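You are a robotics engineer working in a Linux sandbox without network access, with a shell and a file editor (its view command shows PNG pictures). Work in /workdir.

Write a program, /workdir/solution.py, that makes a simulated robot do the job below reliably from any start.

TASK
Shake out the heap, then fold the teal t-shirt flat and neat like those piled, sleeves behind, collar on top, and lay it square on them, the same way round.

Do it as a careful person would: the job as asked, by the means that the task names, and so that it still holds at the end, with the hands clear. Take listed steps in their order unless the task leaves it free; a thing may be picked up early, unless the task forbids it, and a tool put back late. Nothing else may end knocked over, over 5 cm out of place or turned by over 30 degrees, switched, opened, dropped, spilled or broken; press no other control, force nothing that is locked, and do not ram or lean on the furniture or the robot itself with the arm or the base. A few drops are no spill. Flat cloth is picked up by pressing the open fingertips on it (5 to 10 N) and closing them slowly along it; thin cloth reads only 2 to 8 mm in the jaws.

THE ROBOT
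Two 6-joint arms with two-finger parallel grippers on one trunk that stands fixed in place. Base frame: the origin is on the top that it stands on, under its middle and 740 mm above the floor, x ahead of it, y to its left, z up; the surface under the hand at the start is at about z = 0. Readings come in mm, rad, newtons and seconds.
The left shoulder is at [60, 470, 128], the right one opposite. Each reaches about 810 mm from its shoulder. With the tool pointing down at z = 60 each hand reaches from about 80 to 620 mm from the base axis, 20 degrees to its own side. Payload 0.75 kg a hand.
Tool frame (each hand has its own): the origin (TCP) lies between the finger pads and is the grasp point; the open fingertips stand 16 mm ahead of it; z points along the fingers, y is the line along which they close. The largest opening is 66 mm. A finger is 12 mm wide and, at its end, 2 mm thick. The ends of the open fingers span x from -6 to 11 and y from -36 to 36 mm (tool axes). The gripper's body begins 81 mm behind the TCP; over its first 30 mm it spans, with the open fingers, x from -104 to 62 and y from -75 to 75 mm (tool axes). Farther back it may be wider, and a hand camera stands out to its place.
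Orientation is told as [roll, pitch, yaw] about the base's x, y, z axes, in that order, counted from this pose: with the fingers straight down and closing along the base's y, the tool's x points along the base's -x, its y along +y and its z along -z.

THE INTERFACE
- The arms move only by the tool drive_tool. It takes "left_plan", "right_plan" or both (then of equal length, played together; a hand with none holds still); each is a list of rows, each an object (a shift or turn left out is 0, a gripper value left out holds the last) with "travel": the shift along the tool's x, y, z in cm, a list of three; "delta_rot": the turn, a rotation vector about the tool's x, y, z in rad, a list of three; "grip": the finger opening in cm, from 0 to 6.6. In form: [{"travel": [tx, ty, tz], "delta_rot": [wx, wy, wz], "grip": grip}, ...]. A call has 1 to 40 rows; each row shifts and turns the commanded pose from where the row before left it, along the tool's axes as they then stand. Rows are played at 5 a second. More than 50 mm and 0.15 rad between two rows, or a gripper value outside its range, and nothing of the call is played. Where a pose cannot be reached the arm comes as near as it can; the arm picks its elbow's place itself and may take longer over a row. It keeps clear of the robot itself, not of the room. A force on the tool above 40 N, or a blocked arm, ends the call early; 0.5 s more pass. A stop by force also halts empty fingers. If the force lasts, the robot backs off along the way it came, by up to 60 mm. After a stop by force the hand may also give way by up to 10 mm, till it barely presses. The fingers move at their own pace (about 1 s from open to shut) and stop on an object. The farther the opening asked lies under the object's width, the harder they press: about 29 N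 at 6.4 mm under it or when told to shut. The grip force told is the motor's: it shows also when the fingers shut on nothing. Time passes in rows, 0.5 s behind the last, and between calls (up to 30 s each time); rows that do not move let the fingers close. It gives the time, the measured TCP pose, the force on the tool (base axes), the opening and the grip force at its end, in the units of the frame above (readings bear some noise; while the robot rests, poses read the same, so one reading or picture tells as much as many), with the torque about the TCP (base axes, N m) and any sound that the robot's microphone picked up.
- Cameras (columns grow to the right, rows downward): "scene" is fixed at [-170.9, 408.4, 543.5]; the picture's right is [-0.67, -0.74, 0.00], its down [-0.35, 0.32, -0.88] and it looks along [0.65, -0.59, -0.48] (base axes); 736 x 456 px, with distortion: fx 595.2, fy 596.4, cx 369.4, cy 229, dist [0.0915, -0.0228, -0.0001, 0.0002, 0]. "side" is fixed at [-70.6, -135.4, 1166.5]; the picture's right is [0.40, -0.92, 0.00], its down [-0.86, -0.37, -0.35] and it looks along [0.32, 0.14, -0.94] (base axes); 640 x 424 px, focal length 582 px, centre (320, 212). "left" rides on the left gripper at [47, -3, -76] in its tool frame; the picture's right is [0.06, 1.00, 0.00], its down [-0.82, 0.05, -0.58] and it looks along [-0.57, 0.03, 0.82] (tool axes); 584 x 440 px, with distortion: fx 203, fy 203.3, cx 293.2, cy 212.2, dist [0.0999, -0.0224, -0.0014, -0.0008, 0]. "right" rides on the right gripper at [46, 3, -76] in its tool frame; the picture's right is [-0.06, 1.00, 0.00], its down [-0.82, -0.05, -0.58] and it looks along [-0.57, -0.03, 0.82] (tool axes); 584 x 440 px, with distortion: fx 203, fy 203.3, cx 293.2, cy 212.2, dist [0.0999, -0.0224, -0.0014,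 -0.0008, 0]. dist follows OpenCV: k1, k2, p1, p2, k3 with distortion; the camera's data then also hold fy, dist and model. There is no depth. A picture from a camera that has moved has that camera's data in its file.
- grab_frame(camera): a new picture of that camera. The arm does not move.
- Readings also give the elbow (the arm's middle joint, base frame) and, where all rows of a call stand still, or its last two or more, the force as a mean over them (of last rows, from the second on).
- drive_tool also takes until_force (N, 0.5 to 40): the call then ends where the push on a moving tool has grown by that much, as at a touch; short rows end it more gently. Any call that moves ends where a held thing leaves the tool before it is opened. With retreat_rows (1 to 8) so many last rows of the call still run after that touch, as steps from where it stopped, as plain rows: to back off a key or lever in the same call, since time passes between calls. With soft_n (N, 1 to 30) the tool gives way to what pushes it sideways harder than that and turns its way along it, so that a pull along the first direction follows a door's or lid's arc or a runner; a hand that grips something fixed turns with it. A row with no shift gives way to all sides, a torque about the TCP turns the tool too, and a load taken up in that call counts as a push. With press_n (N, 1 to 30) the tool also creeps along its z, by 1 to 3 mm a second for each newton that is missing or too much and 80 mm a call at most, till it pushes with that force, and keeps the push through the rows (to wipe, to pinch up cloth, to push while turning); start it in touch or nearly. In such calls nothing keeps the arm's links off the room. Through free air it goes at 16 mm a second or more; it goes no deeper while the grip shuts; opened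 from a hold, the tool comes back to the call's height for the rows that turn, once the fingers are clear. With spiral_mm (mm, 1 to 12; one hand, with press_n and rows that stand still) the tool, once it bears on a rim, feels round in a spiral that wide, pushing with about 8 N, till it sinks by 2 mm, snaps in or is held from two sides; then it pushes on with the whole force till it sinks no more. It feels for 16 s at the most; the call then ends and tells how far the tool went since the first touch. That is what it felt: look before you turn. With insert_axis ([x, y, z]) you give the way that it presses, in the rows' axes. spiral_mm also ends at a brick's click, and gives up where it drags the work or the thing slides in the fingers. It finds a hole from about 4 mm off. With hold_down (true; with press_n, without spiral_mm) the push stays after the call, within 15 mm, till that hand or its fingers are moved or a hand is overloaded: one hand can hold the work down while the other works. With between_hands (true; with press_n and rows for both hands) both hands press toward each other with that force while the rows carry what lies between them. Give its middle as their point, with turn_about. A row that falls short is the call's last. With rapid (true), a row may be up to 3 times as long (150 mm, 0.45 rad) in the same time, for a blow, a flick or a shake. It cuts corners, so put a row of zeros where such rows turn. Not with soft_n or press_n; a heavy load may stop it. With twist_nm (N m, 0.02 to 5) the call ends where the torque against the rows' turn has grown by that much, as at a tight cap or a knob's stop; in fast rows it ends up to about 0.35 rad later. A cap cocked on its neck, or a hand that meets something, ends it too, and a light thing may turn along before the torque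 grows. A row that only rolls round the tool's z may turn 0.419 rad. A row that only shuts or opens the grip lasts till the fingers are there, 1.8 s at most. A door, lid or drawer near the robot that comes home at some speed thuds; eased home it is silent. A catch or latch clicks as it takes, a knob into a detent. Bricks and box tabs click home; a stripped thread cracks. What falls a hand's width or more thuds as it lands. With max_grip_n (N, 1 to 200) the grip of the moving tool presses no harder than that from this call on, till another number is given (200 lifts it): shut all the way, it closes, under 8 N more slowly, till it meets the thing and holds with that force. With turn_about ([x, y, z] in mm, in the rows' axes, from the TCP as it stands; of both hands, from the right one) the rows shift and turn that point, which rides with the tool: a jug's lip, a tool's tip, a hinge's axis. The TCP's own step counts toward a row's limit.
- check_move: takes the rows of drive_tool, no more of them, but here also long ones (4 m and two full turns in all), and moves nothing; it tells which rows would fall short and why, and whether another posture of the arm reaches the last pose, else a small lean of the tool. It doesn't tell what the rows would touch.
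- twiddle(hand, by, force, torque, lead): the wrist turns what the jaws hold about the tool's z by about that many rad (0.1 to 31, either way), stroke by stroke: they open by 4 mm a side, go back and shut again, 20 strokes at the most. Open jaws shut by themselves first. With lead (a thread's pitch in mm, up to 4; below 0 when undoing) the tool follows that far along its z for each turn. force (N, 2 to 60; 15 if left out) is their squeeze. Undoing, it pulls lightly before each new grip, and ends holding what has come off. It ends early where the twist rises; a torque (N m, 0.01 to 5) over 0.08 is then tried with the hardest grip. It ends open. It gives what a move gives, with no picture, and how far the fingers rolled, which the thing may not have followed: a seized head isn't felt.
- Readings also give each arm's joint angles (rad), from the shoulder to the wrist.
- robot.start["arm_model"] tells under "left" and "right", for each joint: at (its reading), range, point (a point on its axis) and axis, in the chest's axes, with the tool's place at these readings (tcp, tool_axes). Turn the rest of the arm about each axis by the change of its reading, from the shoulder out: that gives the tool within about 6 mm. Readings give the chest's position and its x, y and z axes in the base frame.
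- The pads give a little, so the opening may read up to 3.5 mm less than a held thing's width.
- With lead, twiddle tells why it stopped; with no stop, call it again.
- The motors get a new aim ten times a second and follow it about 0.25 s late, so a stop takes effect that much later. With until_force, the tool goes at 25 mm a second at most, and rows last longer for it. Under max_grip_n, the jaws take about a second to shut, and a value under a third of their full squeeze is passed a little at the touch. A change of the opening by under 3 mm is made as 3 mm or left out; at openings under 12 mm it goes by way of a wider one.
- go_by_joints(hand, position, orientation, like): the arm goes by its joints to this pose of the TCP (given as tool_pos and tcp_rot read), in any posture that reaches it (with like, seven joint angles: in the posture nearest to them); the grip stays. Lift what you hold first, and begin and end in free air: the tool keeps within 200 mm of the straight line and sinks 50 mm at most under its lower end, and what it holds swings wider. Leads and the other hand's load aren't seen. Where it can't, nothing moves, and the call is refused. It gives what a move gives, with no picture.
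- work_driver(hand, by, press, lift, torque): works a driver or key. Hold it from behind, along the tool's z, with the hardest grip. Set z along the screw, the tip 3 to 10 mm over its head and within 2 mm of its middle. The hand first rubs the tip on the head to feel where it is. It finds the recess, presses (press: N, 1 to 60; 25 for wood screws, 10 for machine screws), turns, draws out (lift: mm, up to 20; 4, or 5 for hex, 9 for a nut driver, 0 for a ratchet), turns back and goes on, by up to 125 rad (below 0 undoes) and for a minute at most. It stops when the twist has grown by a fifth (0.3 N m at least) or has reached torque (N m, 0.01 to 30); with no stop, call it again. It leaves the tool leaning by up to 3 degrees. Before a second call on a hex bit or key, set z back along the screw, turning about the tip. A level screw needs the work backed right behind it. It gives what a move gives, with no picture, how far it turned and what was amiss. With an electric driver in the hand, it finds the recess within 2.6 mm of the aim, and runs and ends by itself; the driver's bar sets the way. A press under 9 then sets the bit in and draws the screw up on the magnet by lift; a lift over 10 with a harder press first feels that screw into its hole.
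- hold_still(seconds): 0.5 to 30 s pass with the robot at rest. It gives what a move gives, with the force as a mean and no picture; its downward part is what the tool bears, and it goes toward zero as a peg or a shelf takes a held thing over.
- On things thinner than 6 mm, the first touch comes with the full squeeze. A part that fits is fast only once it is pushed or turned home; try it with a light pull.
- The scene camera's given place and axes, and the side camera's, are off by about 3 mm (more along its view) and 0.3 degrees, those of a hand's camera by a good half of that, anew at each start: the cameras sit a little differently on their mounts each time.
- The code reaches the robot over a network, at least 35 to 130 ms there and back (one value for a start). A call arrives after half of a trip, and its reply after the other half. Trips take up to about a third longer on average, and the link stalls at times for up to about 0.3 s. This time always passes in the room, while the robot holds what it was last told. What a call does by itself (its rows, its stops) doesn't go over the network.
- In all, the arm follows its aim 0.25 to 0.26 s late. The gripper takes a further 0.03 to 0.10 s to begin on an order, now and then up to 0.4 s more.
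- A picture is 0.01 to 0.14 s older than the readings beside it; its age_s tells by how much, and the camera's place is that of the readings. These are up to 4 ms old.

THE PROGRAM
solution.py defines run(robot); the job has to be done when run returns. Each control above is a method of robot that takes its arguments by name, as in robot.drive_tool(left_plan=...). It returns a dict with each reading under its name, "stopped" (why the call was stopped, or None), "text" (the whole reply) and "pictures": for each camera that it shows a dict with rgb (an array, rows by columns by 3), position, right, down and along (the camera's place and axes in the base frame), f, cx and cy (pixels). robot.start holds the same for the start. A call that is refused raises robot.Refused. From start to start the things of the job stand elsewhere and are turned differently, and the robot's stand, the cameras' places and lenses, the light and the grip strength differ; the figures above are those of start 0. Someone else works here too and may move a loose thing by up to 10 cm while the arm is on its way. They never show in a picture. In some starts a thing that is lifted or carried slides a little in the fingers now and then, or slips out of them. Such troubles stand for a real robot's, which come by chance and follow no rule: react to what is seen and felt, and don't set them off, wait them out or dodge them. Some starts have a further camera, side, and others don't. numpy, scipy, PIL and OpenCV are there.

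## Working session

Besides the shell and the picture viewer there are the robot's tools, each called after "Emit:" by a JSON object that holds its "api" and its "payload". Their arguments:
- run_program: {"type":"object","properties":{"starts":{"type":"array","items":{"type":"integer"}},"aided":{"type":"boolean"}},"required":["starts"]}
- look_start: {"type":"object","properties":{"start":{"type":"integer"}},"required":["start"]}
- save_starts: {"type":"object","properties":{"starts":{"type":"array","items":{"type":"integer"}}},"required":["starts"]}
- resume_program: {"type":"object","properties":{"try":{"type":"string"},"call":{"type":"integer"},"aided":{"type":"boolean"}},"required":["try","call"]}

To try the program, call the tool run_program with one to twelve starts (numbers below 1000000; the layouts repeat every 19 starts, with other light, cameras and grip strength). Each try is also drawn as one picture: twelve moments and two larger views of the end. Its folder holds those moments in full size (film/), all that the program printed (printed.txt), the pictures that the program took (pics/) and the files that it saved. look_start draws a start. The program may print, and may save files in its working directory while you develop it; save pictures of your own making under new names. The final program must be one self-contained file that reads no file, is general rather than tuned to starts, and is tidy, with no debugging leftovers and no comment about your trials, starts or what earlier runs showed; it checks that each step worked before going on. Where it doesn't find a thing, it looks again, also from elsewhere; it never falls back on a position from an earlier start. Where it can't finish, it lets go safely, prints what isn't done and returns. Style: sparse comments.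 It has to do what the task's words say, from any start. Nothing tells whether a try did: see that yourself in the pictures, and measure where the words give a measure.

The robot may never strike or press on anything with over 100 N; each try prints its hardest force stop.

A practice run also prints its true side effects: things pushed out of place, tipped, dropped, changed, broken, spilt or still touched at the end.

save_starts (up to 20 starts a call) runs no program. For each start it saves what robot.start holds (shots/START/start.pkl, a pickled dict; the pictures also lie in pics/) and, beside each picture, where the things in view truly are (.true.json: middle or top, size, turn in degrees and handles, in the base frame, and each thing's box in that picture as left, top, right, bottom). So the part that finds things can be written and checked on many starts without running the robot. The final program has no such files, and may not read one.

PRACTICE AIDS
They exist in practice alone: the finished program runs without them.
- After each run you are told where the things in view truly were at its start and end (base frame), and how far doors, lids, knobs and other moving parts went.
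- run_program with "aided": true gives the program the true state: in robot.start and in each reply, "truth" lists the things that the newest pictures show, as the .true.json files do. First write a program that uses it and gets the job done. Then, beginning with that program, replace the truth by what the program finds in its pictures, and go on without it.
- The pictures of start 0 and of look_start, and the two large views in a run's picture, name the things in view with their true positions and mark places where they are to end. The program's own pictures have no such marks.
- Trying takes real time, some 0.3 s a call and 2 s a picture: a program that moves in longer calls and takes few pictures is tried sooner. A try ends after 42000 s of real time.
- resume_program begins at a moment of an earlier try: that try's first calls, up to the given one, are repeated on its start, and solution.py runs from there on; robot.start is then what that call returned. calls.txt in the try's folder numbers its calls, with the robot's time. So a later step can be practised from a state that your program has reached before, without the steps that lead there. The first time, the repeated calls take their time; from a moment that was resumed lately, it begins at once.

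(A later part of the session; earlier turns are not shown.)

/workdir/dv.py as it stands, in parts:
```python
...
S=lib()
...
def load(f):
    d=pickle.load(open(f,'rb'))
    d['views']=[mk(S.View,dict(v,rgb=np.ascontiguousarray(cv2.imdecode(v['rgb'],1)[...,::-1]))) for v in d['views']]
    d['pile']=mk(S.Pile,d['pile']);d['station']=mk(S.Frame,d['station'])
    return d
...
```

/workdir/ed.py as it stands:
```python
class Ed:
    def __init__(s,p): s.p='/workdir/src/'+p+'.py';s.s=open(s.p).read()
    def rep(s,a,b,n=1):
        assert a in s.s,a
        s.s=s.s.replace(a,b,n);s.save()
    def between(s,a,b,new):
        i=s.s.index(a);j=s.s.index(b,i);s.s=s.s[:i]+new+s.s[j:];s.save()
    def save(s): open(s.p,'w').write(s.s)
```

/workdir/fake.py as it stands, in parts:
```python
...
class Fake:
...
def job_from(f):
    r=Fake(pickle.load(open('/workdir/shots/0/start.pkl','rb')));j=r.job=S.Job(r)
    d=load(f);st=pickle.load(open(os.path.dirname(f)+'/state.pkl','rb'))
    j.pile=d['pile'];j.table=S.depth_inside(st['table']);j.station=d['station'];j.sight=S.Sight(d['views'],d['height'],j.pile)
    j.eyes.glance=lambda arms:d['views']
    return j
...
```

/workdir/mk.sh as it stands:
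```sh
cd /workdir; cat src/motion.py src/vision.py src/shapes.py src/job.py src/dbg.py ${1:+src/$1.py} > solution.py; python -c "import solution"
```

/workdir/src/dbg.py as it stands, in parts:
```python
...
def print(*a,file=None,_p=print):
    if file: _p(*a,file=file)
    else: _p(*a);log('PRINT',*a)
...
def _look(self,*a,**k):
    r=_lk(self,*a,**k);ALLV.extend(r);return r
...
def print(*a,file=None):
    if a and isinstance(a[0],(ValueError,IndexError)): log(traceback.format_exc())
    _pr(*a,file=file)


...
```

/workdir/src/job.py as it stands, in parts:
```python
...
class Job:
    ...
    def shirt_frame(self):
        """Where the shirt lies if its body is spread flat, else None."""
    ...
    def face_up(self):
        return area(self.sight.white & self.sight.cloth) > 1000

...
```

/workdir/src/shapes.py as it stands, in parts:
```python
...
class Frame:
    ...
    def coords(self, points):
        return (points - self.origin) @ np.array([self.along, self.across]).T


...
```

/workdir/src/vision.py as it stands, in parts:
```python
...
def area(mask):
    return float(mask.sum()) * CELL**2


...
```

View /workdir/v/a.png

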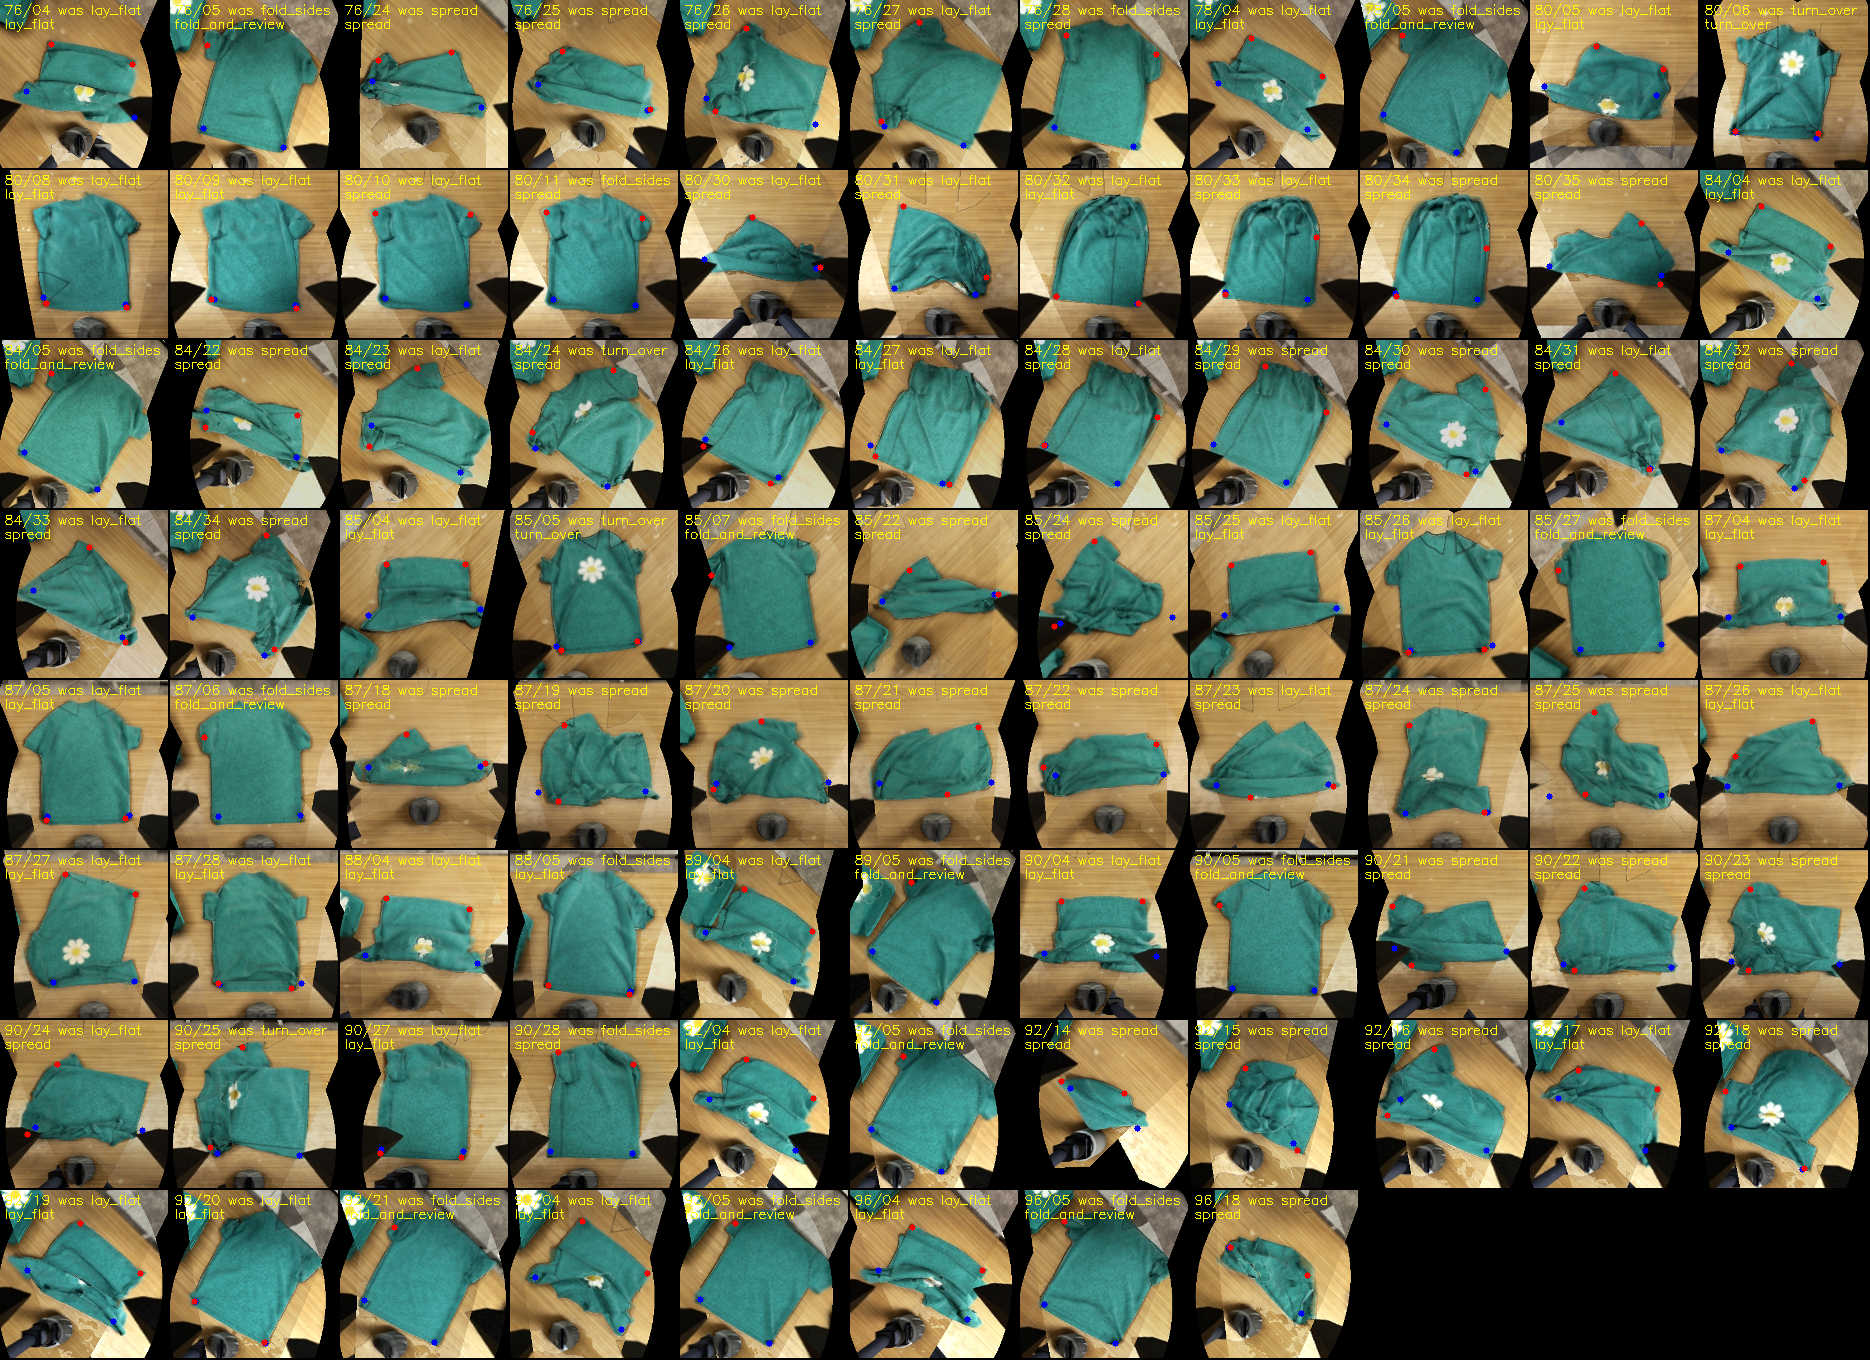

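```bash
cd /workdir && cat > ap.py <<'E'
from fake import *
import re
from multiprocessing import Pool
Fake.Refused=KeyError
def one(f):
    j=job_from(f)
    if not 100000<S.area(j.sight.cloth) or j.face_up(): return
    fr=j.shirt_frame()
    if not fr: return
    c=fr.coords(j.sight.points);o=f[5:8]+' '+f[14:-9]
    for side in (1,-1):
        o+=' |'
        for s in (220,250,262,274,286,298,320,340,360):
            r=c[abs(c[:,0]-s)<2,1]*side;o+=' %3.0f'%(r.max() if len(r) else 0)
    return o
print(*filter(None,Pool(2).map(one,[f for a in sys.argv[1:] for f in sorted(glob.glob('runs/'+a+'/*_look.pkl'))])),sep='\n')
E
python ap.py '035_start*' '036_start*' '038_start*'
```

```text
035 58/05 | 156 174 184 191 197 206 219 217 191 | 160 161 195 209 215 223 236 237 219
035 59/05 | 158 155 195 200 207 218 242 234 199 | 162 162 205 212 219 225 240 249 227
035 60/09 | 156 163 172 184 190 186 178 164  68 | 144 145 155 160 168 177 187 181  79
035 60/10 | 163 156 165 172 180 190 211 210 124 | 167 192 200 205 204 205 169 113  60
035 61/07 | 167 169 176 199 197 196 200 193 188 | 159 162 173 188 199 205 211 198 179
035 62/05 | 157 155 160 187 190 190 196 205 188 | 156 155 195 200 205 209 217 220 198
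035 63/06 | 160 157 198 203 203 207 210 211 204 | 161 164 206 213 220 227 241 247 211
035 67/05 | 156 159 164 196 197 201 210 215 154 | 156 153 172 186 189 191 196 193 189
035 69/05 | 155 153 193 199 201 204 207 200 192 | 158 158 160 195 195 198 201 210 203
035 70/05 | 150 148 180 187 197 213 208 195 182 | 158 158 195 201 209 215 226 234 219
035 72/07 | 165 167 186 200 204 208 209 203 199 | 159 163 185 198 196 186 189 189 185
035 75/05 | 157 157 181 197 200 203 210 215 212 | 158 157 165 176 182 191 199 214 220
036 77/05 | 155 198 200 204 211 217 226 189 148 | 156 198 204 208 210 214 212 199 135
036 77/06 | 160 162 204 208 221 235 233 211 194 | 163 163 202 205 208 211 217 203 198
036 79/06 | 159 152 155 177 186 179 176 174 175 | 158 155 158 162 169 183 199 189 132
036 81/05 | 149 149 155 164 174 185 206 197 142 | 153 152 157 190 192 193 204 208 163
036 82/05 | 154 152 183 193 196 200 206 212 175 | 159 159 175 184 191 198 208 216 201
036 82/24 | 255 240 236 233 226 220 207 193 176 | 161 161 162 161 162 163 -20 -67 -74
036 83/05 | 154 153 159 190 192 197 207 216 174 | 147 185 192 201 207 214 219 211 175
036 83/24 | 156 157 203 205 212 217 218 212 204 | 162 165 173 176 180 181 187 194 203
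036 86/05 | 159 158 160 193 193 194 203 210 154 | 156 155 164 194 195 199 204 205 198
036 86/06 | 159 160 196 206 210 216 229 233 193 | 163 170 192 192 186 192 204 203 199
036 86/26 | 160 158 155 153 153 151 148 140 138 | 150 146 151 153 157 165 176 186 178
038 76/05 | 155 152 155 196 198 199 209 216 212 | 157 159 170 198 200 201 204 189 176
038 76/28 | 158 156 155 157 160 165 174 180 178 | 145 157 171 184 188 186 179 176 168
038 78/05 | 154 156 195 203 208 213 227 236 196 | 158 158 199 204 211 216 226 230 216
038 80/11 | 161 160 158 159 163 170 179 186 177 | 156 156 168 183 185 190 189 179 158
038 84/05 | 152 149 178 189 192 196 201 205 153 | 156 158 198 201 203 209 206 204 156
038 85/07 | 157 156 160 173 180 176 182 191 192 | 158 165 187 197 199 201 199 192 187
038 85/27 | 163 165 178 195 196 199 200 192 169 | 160 162 187 192 191 190 191 192 184
038 87/05 | 155 160 182 200 215 211 197 183 164 | 153 152 156 190 193 199 199 200 142
038 87/06 | 160 163 187 187 184 188 191 193 190 | 158 159 179 198 196 198 189 169 152
038 88/05 | 161 161 162 165 179 187 199 191 149 | 148 176 181 184 203 206 198 174 157
038 89/05 | 150 147 151 175 182 177 183 180 177 | 157 159 174 190 200 209 221 210 155
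038 90/05 | 158 159 162 178 186 185 222 214 199 | 160 157 169 186 196 199 195 166 157
038 90/27 | 149 146 147 141 140 134 135 136 141 | 154 150 150 147 146 144 149 144 137
038 90/28 | 153 147 143 142 138 132 138 143 145 | 151 149 153 157 158 160 156 148 131
038 92/05 | 157 157 158 180 184 182 183 183 186 | 159 161 202 210 220 227 240 242 205
038 92/20 | 157 157 159 171 180 179 175 161 127 | 155 154 162 169 174 179 186 191 196
038 92/21 | 158 156 160 178 186 182 179 187 188 | 160 160 167 172 179 184 195 201 211
038 93/05 | 158 158 169 195 197 193 185 175 165 | 162 162 205 211 216 222 235 229 209
038 96/05 | 160 158 160 190 191 212 229 211 181 | 162 162 162 173 183 189 197 199 198
```

```bash
cd /workdir && python - <<'E'
from ed import Ed
j=Ed('job')
j.rep('(274, 170)','(288, 172)')
d=Ed('dbg')
d.rep("NOSIDE=['88','87']","NOSIDE=['100','111']")
E
./mk.sh && python fake4.py 038_start76 038_start85 038_start78 2>&1 | tail -20
```

```text
runs/038_start76 sides ok
runs/038_start76 half ok
runs/038_start76 the folded shirt is not square or not of the pile's size ['<module>:15', 'stack:1679', 'packet_frame:1596']
runs/038_start76 sides ok
runs/038_start76 half ok
runs/038_start76 the folded shirt is not square or not of the pile's size ['<module>:15', 'stack:1679', 'packet_frame:1596']
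runs/038_start85 sides ok
runs/038_start85 half ok
runs/038_start85 the folded shirt is not square or not of the pile's size ['<module>:15', 'stack:1679', 'packet_frame:1596']
runs/038_start85 sides ok
runs/038_start85 half ok
runs/038_start85 the folded shirt is not square or not of the pile's size ['<module>:15', 'stack:1679', 'packet_frame:1596']
runs/038_start78 sides ok
runs/038_start78 half ok
runs/038_start78 the folded shirt is not square or not of the pile's size ['<module>:15', 'stack:1679', 'packet_frame:1596']
```

```bash
cd /workdir && ./mk.sh && tail -3 solution.py && python fake4.py 035_start72 035_start59 035_start61 2>&1 | tail -20; ls runs | tail -2
```

```text
    c=j.pile.origin;a=j.arm_for(c)
    dump('final',[v for back,swing in ((130,.3),(20,-.25)) for v in j.eyes.look(c,[a],250.,back,swing)],j,height=50.)
ROUNDS=18;LAST_RESTART=8
runs/035_start72 sides ok
runs/035_start72 half ok
runs/035_start72 stack ok False
(True, [])
runs/035_start59 sides ok
runs/035_start59 half ok
runs/035_start59 stack ok True
(True, [])
runs/035_start61 sides ok
runs/035_start61 half ok
runs/035_start61 stack ok False
(True, ['its front is pleated'])
038_start93
038_start96
```

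Emit:
{"api": "run_program", "payload": {"starts": [95,97,98,99,100,102,105,106,110,111,113,115]}}

```text
start 95: the program ran to its end; ended at 728 s after 509 calls; force stops 0; side effects: none; picture: runs/039_start95/film.png
truly, at the start (base frame, mm): teal t-shirt middle [247.0, 31.0, 32.0], its own corners (two of the hem, then the upper outer ends) [[301.0, -27.0, 1.0], [249.0, 24.0, 1.0], [292.0, 132.0, 1.0], [223.0, -60.0, 1.0]], the middle of its top edge [212.0, 110.0, 5.0], 21% lying open; folded teal t-shirt middle [506.0, 256.0, 31.0], turned 69.0 degrees; folded teal t-shirt middle [508.0, 253.0, 10.0], turned 67.0 degrees
truly, at the end (base frame, mm): teal t-shirt middle [508.0, 251.0, 54.0], its own corners (two of the hem, then the upper outer ends) [[391.0, 215.0, 49.0], [462.0, 334.0, 51.0], [476.0, 219.0, 60.0], [497.0, 253.0, 51.0]], the middle of its top edge [401.0, 306.0, 42.0], 28% lying open; folded teal t-shirt middle [506.0, 256.0, 31.0], turned 70.0 degrees; folded teal t-shirt middle [508.0, 253.0, 10.0], turned 67.0 degrees
The shirt on the pile is not neat: its front is pleated

start 97: the program ran to its end; ended at 333 s after 224 calls; force stops 0; side effects: none; picture: runs/039_start97/film.png
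truly, at the start (base frame, mm): teal t-shirt middle [236.0, -40.0, 32.0], its own corners (two of the hem, then the upper outer ends) [[309.0, -71.0, 1.0], [241.0, -46.0, 1.0], [236.0, 71.0, 1.0], [251.0, -133.0, 1.0]], the middle of its top edge [171.0, 18.0, 5.0], 21% lying open; folded teal t-shirt middle [473.0, 191.0, 31.0], turned 47.0 degrees; folded teal t-shirt middle [471.0, 187.0, 10.0], turned 45.0 degrees
truly, at the end (base frame, mm): teal t-shirt middle [483.0, 178.0, 54.0], its own corners (two of the hem, then the upper outer ends) [[363.0, 172.0, 48.0], [470.0, 293.0, 46.0], [479.0, 197.0, 53.0], [419.0, 197.0, 47.0]], the middle of its top edge [424.0, 287.0, 43.0], 29% lying open; folded teal t-shirt middle [474.0, 191.0, 31.0], turned 47.0 degrees; folded teal t-shirt middle [471.0, 187.0, 10.0], turned 45.0 degrees

start 98: the program ran to its end; ended at 858 s after 589 calls; force stops 1, the hardest at 40 N; side effects: none; picture: runs/039_start98/film.png
truly, at the start (base frame, mm): teal t-shirt middle [241.0, -95.0, 32.0], its own corners (two of the hem, then the upper outer ends) [[298.0, -150.0, 1.0], [243.0, -103.0, 1.0], [279.0, 8.0, 1.0], [222.0, -188.0, 1.0]], the middle of its top edge [200.0, -19.0, 5.0], 21% lying open; folded teal t-shirt middle [423.0, 89.0, 31.0], turned 20.0 degrees
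truly, at the end (base frame, mm): teal t-shirt middle [250.0, -182.0, 9.0], its own corners (two of the hem, then the upper outer ends) [[5.0, -135.0, 15.0], [203.0, 66.0, 14.0], [445.0, -135.0, 11.0], [181.0, -368.0, 1.0]], the middle of its top edge [321.0, -253.0, 2.0], 78% lying open; folded teal t-shirt middle [422.0, 89.0, 31.0], turned 20.0 degrees
The shirt on the pile is not neat: something sticks out
Not done: the shirt does not lie neatly folded on the pile.

start 99: the program ran to its end; ended at 905 s after 566 calls; force stops 1, the hardest at 42 N; side effects: none; picture: runs/039_start99/film.png
truly, at the start (base frame, mm): teal t-shirt middle [248.0, -155.0, 32.0], its own corners (two of the hem, then the upper outer ends) [[174.0, -127.0, 1.0], [244.0, -149.0, 1.0], [254.0, -265.0, 1.0], [229.0, -62.0, 1.0]], the middle of its top edge [316.0, -209.0, 5.0], 20% lying open; folded teal t-shirt middle [301.0, -481.0, 31.0], turned -92.0 degrees; folded teal t-shirt middle [299.0, -481.0, 10.0], turned -95.0 degrees
truly, at the end (base frame, mm): teal t-shirt middle [273.0, -476.0, 55.0], its own corners (two of the hem, then the upper outer ends) [[344.0, -417.0, 54.0], [356.0, -505.0, 48.0], [293.0, -483.0, 59.0], [316.0, -480.0, 46.0]], the middle of its top edge [384.0, -463.0, 56.0], 26% lying open; folded teal t-shirt middle [301.0, -482.0, 31.0], turned -92.0 degrees; folded teal t-shirt middle [299.0, -481.0, 10.0], turned -95.0 degrees
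The shirt on the pile is not neat: it hangs over the pile's edge; something sticks out
stopped in row 1 (right hand): the force on the tool passed its limit at 42 N (the readings are from after the stop)
The shirt on the pile is not neat: something sticks out; its front is pleated

start 100: the program ran to its end; ended at 287 s after 181 calls; force stops 0; side effects: none; picture: runs/039_start100/film.png
truly, at the start (base frame, mm): teal t-shirt middle [288.0, -16.0, 32.0], its own corners (two of the hem, then the upper outer ends) [[359.0, 21.0, 1.0], [296.0, -16.0, 1.0], [203.0, 54.0, 1.0], [369.0, -64.0, 1.0]], the middle of its top edge [202.0, -29.0, 5.0], 21% lying open; folded teal t-shirt middle [273.0, 273.0, 31.0], turned 104.0 degrees; folded teal t-shirt middle [274.0, 264.0, 10.0], turned 102.0 degrees
truly, at the end (base frame, mm): teal t-shirt middle [295.0, 279.0, 56.0], its own corners (two of the hem, then the upper outer ends) [[236.0, 211.0, 45.0], [172.0, 306.0, 43.0], [292.0, 260.0, 64.0], [246.0, 311.0, 63.0]], the middle of its top edge [182.0, 241.0, 44.0], 26% lying open; folded teal t-shirt middle [273.0, 273.0, 31.0], turned 104.0 degrees; folded teal t-shirt middle [274.0, 264.0, 10.0], turned 102.0 degrees

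start 102: the program ran to its end; ended at 348 s after 226 calls; force stops 0; side effects: none; picture: runs/039_start102/film.png
truly, at the start (base frame, mm): teal t-shirt middle [239.0, -13.0, 32.0], its own corners (two of the hem, then the upper outer ends) [[305.0, -57.0, 1.0], [242.0, -20.0, 1.0], [258.0, 95.0, 1.0], [237.0, -108.0, 1.0]], the middle of its top edge [185.0, 55.0, 5.0], 21% lying open; folded teal t-shirt middle [485.0, 283.0, 31.0], turned 42.0 degrees; folded teal t-shirt middle [486.0, 281.0, 10.0], turned 40.0 degrees
truly, at the end (base frame, mm): teal t-shirt middle [494.0, 267.0, 57.0], its own corners (two of the hem, then the upper outer ends) [[396.0, 302.0, 46.0], [477.0, 338.0, 44.0], [511.0, 285.0, 64.0], [474.0, 263.0, 57.0]], the middle of its top edge [429.0, 372.0, 43.0], 26% lying open; folded teal t-shirt middle [486.0, 282.0, 31.0], turned 42.0 degrees; folded teal t-shirt middle [487.0, 281.0, 10.0], turned 39.0 degrees

start 105: the program ran to its end; ended at 323 s after 230 calls; force stops 0; side effects: none; picture: runs/039_start105/film.png
truly, at the start (base frame, mm): teal t-shirt middle [248.0, 14.0, 32.0], its own corners (two of the hem, then the upper outer ends) [[325.0, -2.0, 1.0], [253.0, 8.0, 1.0], [225.0, 122.0, 1.0], [282.0, -74.0, 1.0]], the middle of its top edge [172.0, 57.0, 5.0], 20% lying open; folded teal t-shirt middle [359.0, 337.0, 31.0], turned 98.0 degrees; folded teal t-shirt middle [359.0, 329.0, 10.0], turned 95.0 degrees
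truly, at the end (base frame, mm): teal t-shirt middle [366.0, 337.0, 56.0], its own corners (two of the hem, then the upper outer ends) [[285.0, 274.0, 47.0], [289.0, 368.0, 46.0], [364.0, 359.0, 62.0], [337.0, 353.0, 48.0]], the middle of its top edge [243.0, 349.0, 43.0], 26% lying open; folded teal t-shirt middle [359.0, 337.0, 31.0], turned 98.0 degrees; folded teal t-shirt middle [359.0, 329.0, 10.0], turned 95.0 degrees

start 106: the program ran to its end; ended at 342 s after 220 calls; force stops 0; side effects: none; picture: runs/039_start106/film.png
truly, at the start (base frame, mm): teal t-shirt middle [275.0, 33.0, 32.0], its own corners (two of the hem, then the upper outer ends) [[353.0, 46.0, 1.0], [282.0, 30.0, 1.0], [216.0, 127.0, 1.0], [337.0, -38.0, 1.0]], the middle of its top edge [189.0, 48.0, 5.0], 20% lying open; folded teal t-shirt middle [368.0, 384.0, 31.0], turned 110.0 degrees; folded teal t-shirt middle [370.0, 380.0, 10.0], turned 108.0 degrees
truly, at the end (base frame, mm): teal t-shirt middle [389.0, 390.0, 56.0], its own corners (two of the hem, then the upper outer ends) [[319.0, 325.0, 43.0], [299.0, 408.0, 46.0], [388.0, 399.0, 55.0], [366.0, 434.0, 64.0]], the middle of its top edge [272.0, 364.0, 43.0], 25% lying open; folded teal t-shirt middle [369.0, 384.0, 31.0], turned 110.0 degrees; folded teal t-shirt middle [371.0, 380.0, 10.0], turned 108.0 degrees

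start 110: the program ran to its end; ended at 823 s after 523 calls; force stops 0; side effects: none; picture: runs/039_start110/film.png
truly, at the start (base frame, mm): teal t-shirt middle [223.0, 113.0, 32.0], its own corners (two of the hem, then the upper outer ends) [[263.0, 182.0, 1.0], [230.0, 117.0, 1.0], [114.0, 126.0, 1.0], [318.0, 117.0, 1.0]], the middle of its top edge [158.0, 56.0, 5.0], 21% lying open
truly, at the end (base frame, mm): teal t-shirt middle [-117.0, 292.0, 56.0], its own corners (two of the hem, then the upper outer ends) [[-111.0, 175.0, 45.0], [-186.0, 259.0, 43.0], [-138.0, 286.0, 63.0], [-127.0, 270.0, 49.0]], the middle of its top edge [-185.0, 200.0, 45.0], 26% lying open
The shirt on the pile is not neat: it hangs over the pile's edge
The shirt on the pile is not neat: it hangs over the pile's edge

start 111: the program ran to its end; ended at 299 s after 187 calls; force stops 0; side effects: none; picture: runs/039_start111/film.png
truly, at the start (base frame, mm): teal t-shirt middle [211.0, -30.0, 32.0], its own corners (two of the hem, then the upper outer ends) [[260.0, -92.0, 1.0], [212.0, -37.0, 1.0], [264.0, 67.0, 1.0], [180.0, -119.0, 1.0]], the middle of its top edge [182.0, 52.0, 5.0], 21% lying open; folded teal t-shirt middle [421.0, 180.0, 31.0], turned 60.0 degrees; folded teal t-shirt middle [416.0, 173.0, 10.0], turned 57.0 degrees
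truly, at the end (base frame, mm): teal t-shirt middle [443.0, 166.0, 55.0], its own corners (two of the hem, then the upper outer ends) [[354.0, 172.0, 50.0], [430.0, 269.0, 47.0], [405.0, 142.0, 63.0], [417.0, 216.0, 56.0]], the middle of its top edge [343.0, 248.0, 43.0], 30% lying open; folded teal t-shirt middle [421.0, 180.0, 31.0], turned 60.0 degrees; folded teal t-shirt middle [416.0, 173.0, 10.0], turned 57.0 degrees

start 113: the program ran to its end; ended at 310 s after 207 calls; force stops 0; side effects: none; picture: runs/039_start113/film.png
truly, at the start (base frame, mm): teal t-shirt middle [208.0, -134.0, 32.0], its own corners (two of the hem, then the upper outer ends) [[243.0, -205.0, 1.0], [207.0, -142.0, 1.0], [279.0, -50.0, 1.0], [159.0, -214.0, 1.0]], the middle of its top edge [196.0, -48.0, 5.0], 20% lying open; folded teal t-shirt middle [299.0, 149.0, 31.0], turned 68.0 degrees; folded teal t-shirt middle [300.0, 146.0, 10.0], turned 66.0 degrees
truly, at the end (base frame, mm): teal t-shirt middle [310.0, 136.0, 56.0], its own corners (two of the hem, then the upper outer ends) [[195.0, 113.0, 47.0], [251.0, 229.0, 50.0], [286.0, 106.0, 66.0], [265.0, 149.0, 53.0]], the middle of its top edge [207.0, 188.0, 43.0], 27% lying open; folded teal t-shirt middle [299.0, 149.0, 31.0], turned 68.0 degrees; folded teal t-shirt middle [300.0, 146.0, 10.0], turned 66.0 degrees

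start 115: the program ran to its end; ended at 725 s after 493 calls; force stops 0; side effects: none; picture: runs/039_start115/film.png
truly, at the start (base frame, mm): teal t-shirt middle [254.0, -69.0, 32.0], its own corners (two of the hem, then the upper outer ends) [[315.0, -119.0, 1.0], [256.0, -76.0, 1.0], [284.0, 37.0, 1.0], [242.0, -163.0, 1.0]], the middle of its top edge [207.0, 4.0, 5.0], 20% lying open; folded teal t-shirt middle [520.0, 136.0, 31.0], turned 43.0 degrees; folded teal t-shirt middle [521.0, 134.0, 10.0], turned 41.0 degrees
truly, at the end (base frame, mm): teal t-shirt middle [539.0, 114.0, 55.0], its own corners (two of the hem, then the upper outer ends) [[430.0, 125.0, 52.0], [537.0, 214.0, 54.0], [525.0, 141.0, 61.0], [539.0, 151.0, 46.0]], the middle of its top edge [481.0, 214.0, 43.0], 28% lying open
The shirt on the pile is not neat: its front is pleated
The shirt on the pile is not neat: something sticks out
```

```bash
cd /workdir && python fi.py 1.1 6 '039_start*' | cut -c1-100 | sort -k2n
```

```text
039 95 c1 f7 l-4 r-4 median f2 l-8 r-11 fl 9 4 z66 a0.85 [[187.0, -173.0], [141.0, 151.0], [108.0, -
039 95 c18 f1 l2 r1 median f-5 l-1 r-3 fl 22 -2 z64 a0.92 [[189.0, -177.0], [139.0, 153.0], [109.0, 
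039 97 c9 f11 l6 r4 median f6 l2 r-0 fl 10 -8 z66 a0.91 [[235.0, -123.0], [106.0, 182.0], [168.0, -1
039 98 c4 f16 l0 r16 median f0 l-4 r10 fl 4 -14 z64 a0.86 [[260.0, -71.0], [92.0, 210.0], [233.0, -1
039 99 c-16 f19 l2 r5 median f17 l-6 r-10 fl -2 1 z69 a0.82 [[-101.0, -103.0], [-56.0, 107.0], [-91.
039 99 c-22 f24 l8 r3 median f20 l-9 r-5 fl -8 -5 z72 a0.94 [[-102.0, -102.0], [-55.0, 105.0], [-89.
039 100 c-6 f16 l-0 r1 median f10 l-11 r-5 fl -8 -4 z74 a0.88 [[8.0, -186.0], [126.0, 18.0], [-61.0,
039 102 c2 f3 l-5 r-0 median f1 l-7 r-4 fl 9 -5 z70 a0.95 [[249.0, -57.0], [1.0, 191.0], [165.0, -14
039 105 c12 f-1 l0 r8 median f-5 l-1 r3 fl 29 -3 z71 a0.98 [[138.0, -188.0], [118.0, 92.0], [3.0, -1
039 106 c1 f11 l-2 r0 median f3 l-7 r-6 fl 9 4 z71 a0.94 [[120.0, -188.0], [116.0, 76.0], [-9.0, -16
039 110 c-18 f25 l2 r-1 median f16 l-10 r-8 fl -4 -4 z69 a0.97 [[-111.0, 140.0], [-99.0, -89.0], [-4
039 110 c-20 f27 l-4 r-8 median f20 l-5 r-11 fl -7 -6 z71 a0.96 [[-118.0, 138.0], [-99.0, -90.0], [-
039 111 c2 f11 l2 r14 median f9 l0 r1 fl 4 -1 z71 a0.91 [[183.0, -180.0], [111.0, 156.0], [64.0, -20
039 113 c1 f-0 l6 r-1 median f-1 l1 r-10 fl 4 8 z70 a0.98 [[123.0, -204.0], [130.0, 118.0], [-4.0, -
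039 115 c-2 f14 l10 r14 median f9 l-5 r6 fl -10 -16 z65 a0.86 [[247.0, -137.0], [194.0, 188.0], [253
039 115 c4 f10 l7 r12 median f4 l2 r3 fl -0 6 z66 a0.83 [[249.0, -131.0], [187.0, 193.0], [256.0, -1
```

View /workdir/v/a.png

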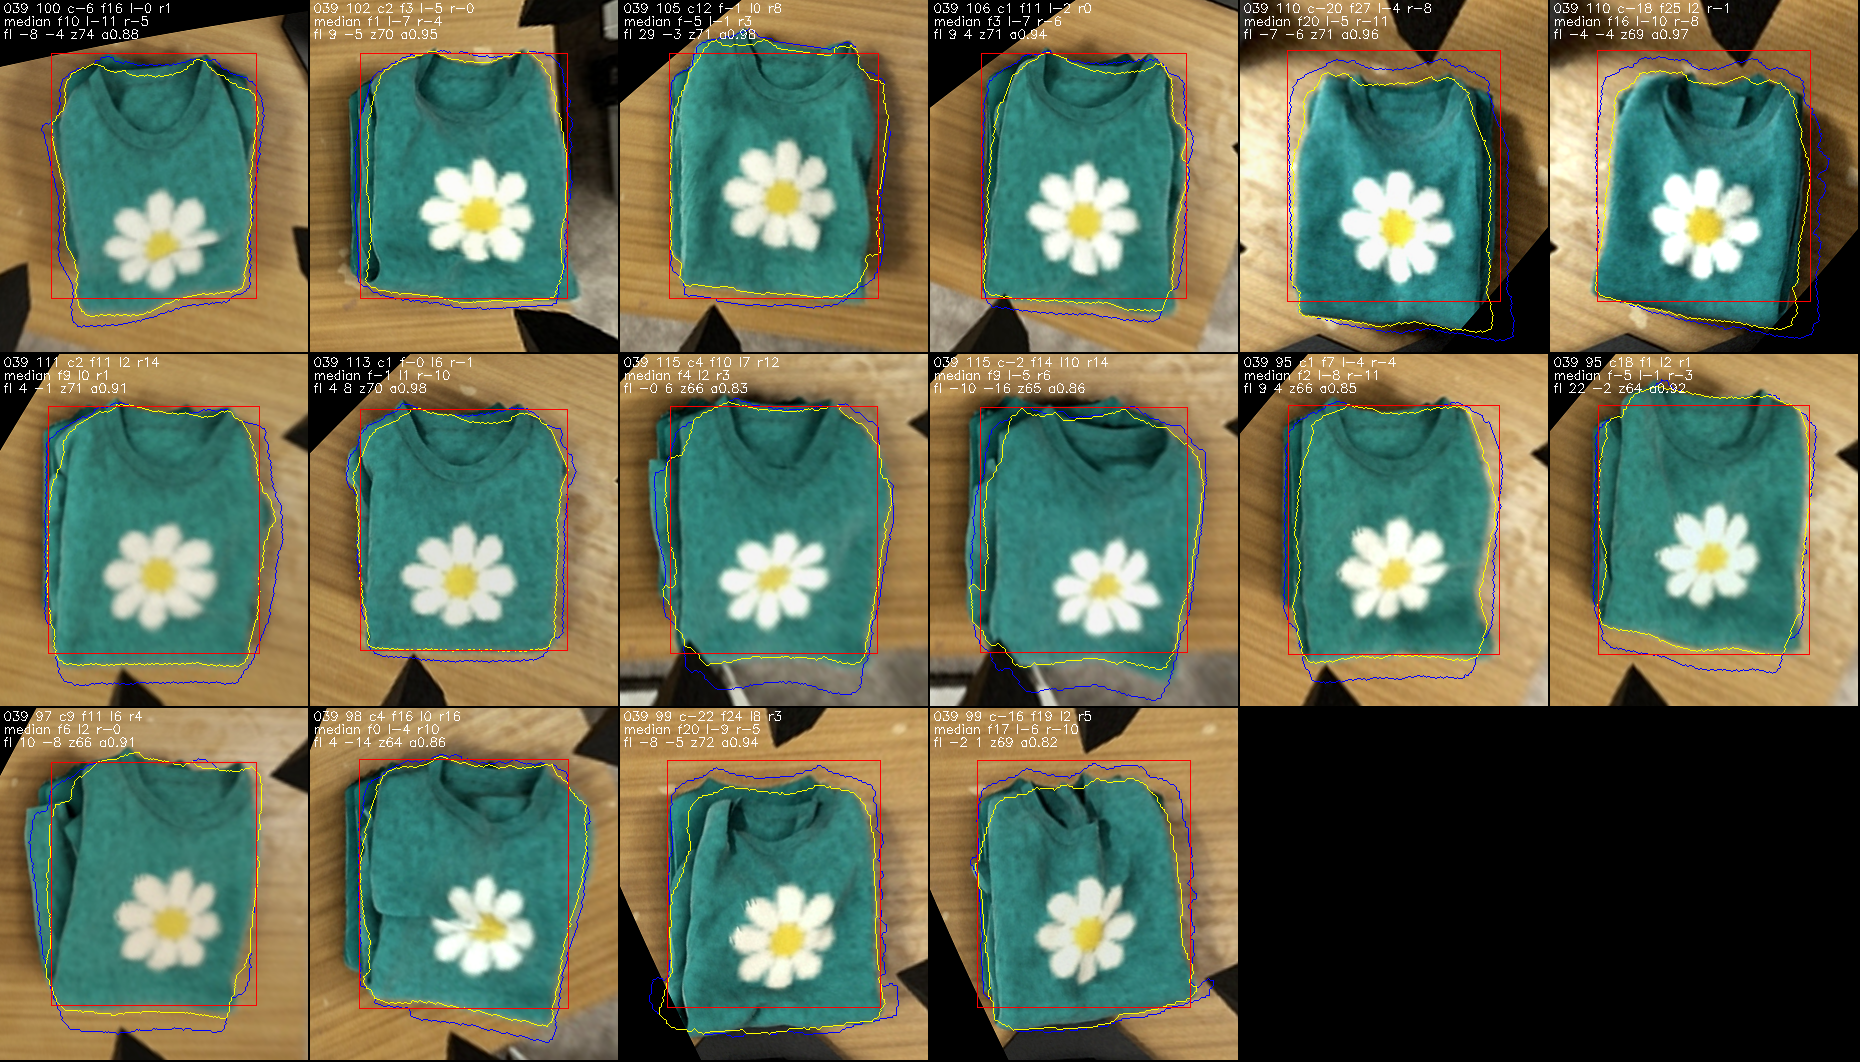

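```bash
cd /workdir && for s in 99 110; do echo == $s; grep -n "^pile\|find_pile\|dump.*\(close\|final\|survey\)\|PRINT" runs/039_start$s/log.txt | cut -c1-150; done; python - <<'E'
from dv import *
for r in ('039_start99','039_start110','038_start80','038_start85'):
    for f in sorted(glob.glob(f'runs/{r}/*_close.pkl')+glob.glob(f'runs/{r}/*_final.pkl')+glob.glob(f'runs/{r}/*_survey.pkl')):
        p=pickle.load(open(f,'rb'))['pile']
        if p: print(f,np.round(p['origin']),round(np.degrees(p['angle']),1),round(p['length']),round(p['width']),round(p['height']),np.round(p['flower']))
E
```

```text
== 99
12:> find_pile call 27 [18 views]
19:  dump 1 close calls 33
20:< find_pile 4 views
21:pile Pile([ 299.1 -480.1],176.5,225x191x35,fl [ 257.9 -476.3]) station Frame([84.5 11.9],-4.6) (array([ 0.8, -0.1,  0.2, -2.3, -0.1,  1.8]), array(
22:  dump 2 survey calls 33
284:> find_pile call 199 [3 views, [ 257.9 -476.3]]
291:  dump 17 close calls 205
292:< find_pile 4 views
328:  dump 18 close calls 233
332:  dump 19 final calls 236
333:PRINT The shirt on the pile is not neat: it hangs over the pile's edge; something sticks out
743:> find_pile call 534 [3 views, [ 257.9 -476.4]]
750:  dump 38 close calls 540
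751:< find_pile 4 views
772:PRINT stopped in row 1 (right hand): the force on the tool passed its limit at 42 N (the readings are from after the stop)
781:  dump 39 close calls 562
785:  dump 40 final calls 565
786:PRINT The shirt on the pile is not neat: something sticks out; its front is pleated
== 110
12:> find_pile call 27 [18 views]
19:  dump 1 close calls 33
20:< find_pile 4 views
21:pile Pile([-128.3  263.7],68.3,228x192x35,fl [-111.1  302.3]) station Frame([ 82.8 -38.4],0.5) (array([ 0.7, -0.3, -0.6, -0.1, -0.4,  4.3]), array(
22:  dump 2 survey calls 33
290:> find_pile call 203 [3 views, [-111.1  302.3]]
297:  dump 17 close calls 209
298:< find_pile 4 views
333:  dump 18 close calls 237
337:  dump 19 final calls 240
338:PRINT The shirt on the pile is not neat: it hangs over the pile's edge
688:> find_pile call 486 [3 views, [-110.9  302.3]]
695:  dump 36 close calls 492
696:< find_pile 4 views
730:  dump 37 close calls 519
734:  dump 38 final calls 522
735:PRINT The shirt on the pile is not neat: it hangs over the pile's edge
runs/039_start99/02_survey.pkl [ 299. -480.] 176.5 225 191 35 [ 258. -476.]
runs/039_start99/17_close.pkl [ 299. -480.] 176.5 225 191 35 [ 258. -476.]
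runs/039_start99/18_close.pkl [ 299. -479.] 176.2 225 193 35 [ 258. -476.]
runs/039_start99/19_final.pkl [ 299. -479.] 176.2 225 193 35 [ 258. -476.]
runs/039_start99/38_close.pkl [ 299. -479.] 176.2 225 193 35 [ 258. -476.]
runs/039_start99/39_close.pkl [ 299. -479.] 176.2 225 193 36 [ 258. -476.]
runs/039_start99/40_final.pkl [ 299. -479.] 176.2 225 193 36 [ 258. -476.]
runs/039_start110/02_survey.pkl [-128.  264.] 68.3 228 192 35 [-111.  302.]
runs/039_start110/17_close.pkl [-128.  264.] 68.3 228 192 35 [-111.  302.]
runs/039_start110/18_close.pkl [-128.  263.] 68.4 228 194 34 [-111.  302.]
runs/039_start110/19_final.pkl [-128.  263.] 68.4 228 194 34 [-111.  302.]
runs/039_start110/36_close.pkl [-128.  263.] 68.4 228 194 34 [-111.  302.]
runs/039_start110/37_close.pkl [-127.  264.] 68.8 227 194 35 [-110.  302.]
runs/039_start110/38_final.pkl [-127.  264.] 68.8 227 194 35 [-110.  302.]
runs/038_start80/02_survey.pkl [ 302. -485.] 177.0 226 189 36 [ 261. -482.]
runs/038_start80/24_close.pkl [ 302. -485.] 177.0 226 189 36 [ 261. -482.]
runs/038_start80/25_close.pkl [ 302. -485.] 177.1 225 189 37 [ 261. -481.]
runs/038_start80/26_final.pkl [ 302. -485.] 177.1 225 189 37 [ 261. -481.]
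runs/038_start80/27_close.pkl [ 302. -485.] 177.1 225 189 37 [ 261. -481.]
runs/038_start80/28_final.pkl [ 302. -485.] 177.1 225 189 37 [ 261. -481.]
runs/038_start85/02_survey.pkl [ 48. 228.] 54.8 223 185 36 [ 72. 263.]
runs/038_start85/18_close.pkl [ 48. 228.] 54.8 223 185 36 [ 72. 263.]
runs/038_start85/19_close.pkl [ 48. 228.] 54.7 223 185 36 [ 72. 262.]
runs/038_start85/20_final.pkl [ 48. 228.] 54.7 223 185 36 [ 72. 262.]
runs/038_start85/37_close.pkl [ 48. 228.] 54.7 223 185 36 [ 72. 262.]
runs/038_start85/38_close.pkl [ 48. 227.] 54.8 223 185 36 [ 72. 262.]
runs/038_start85/39_final.pkl [ 48. 227.] 54.8 223 185 36 [ 72. 262.]
```

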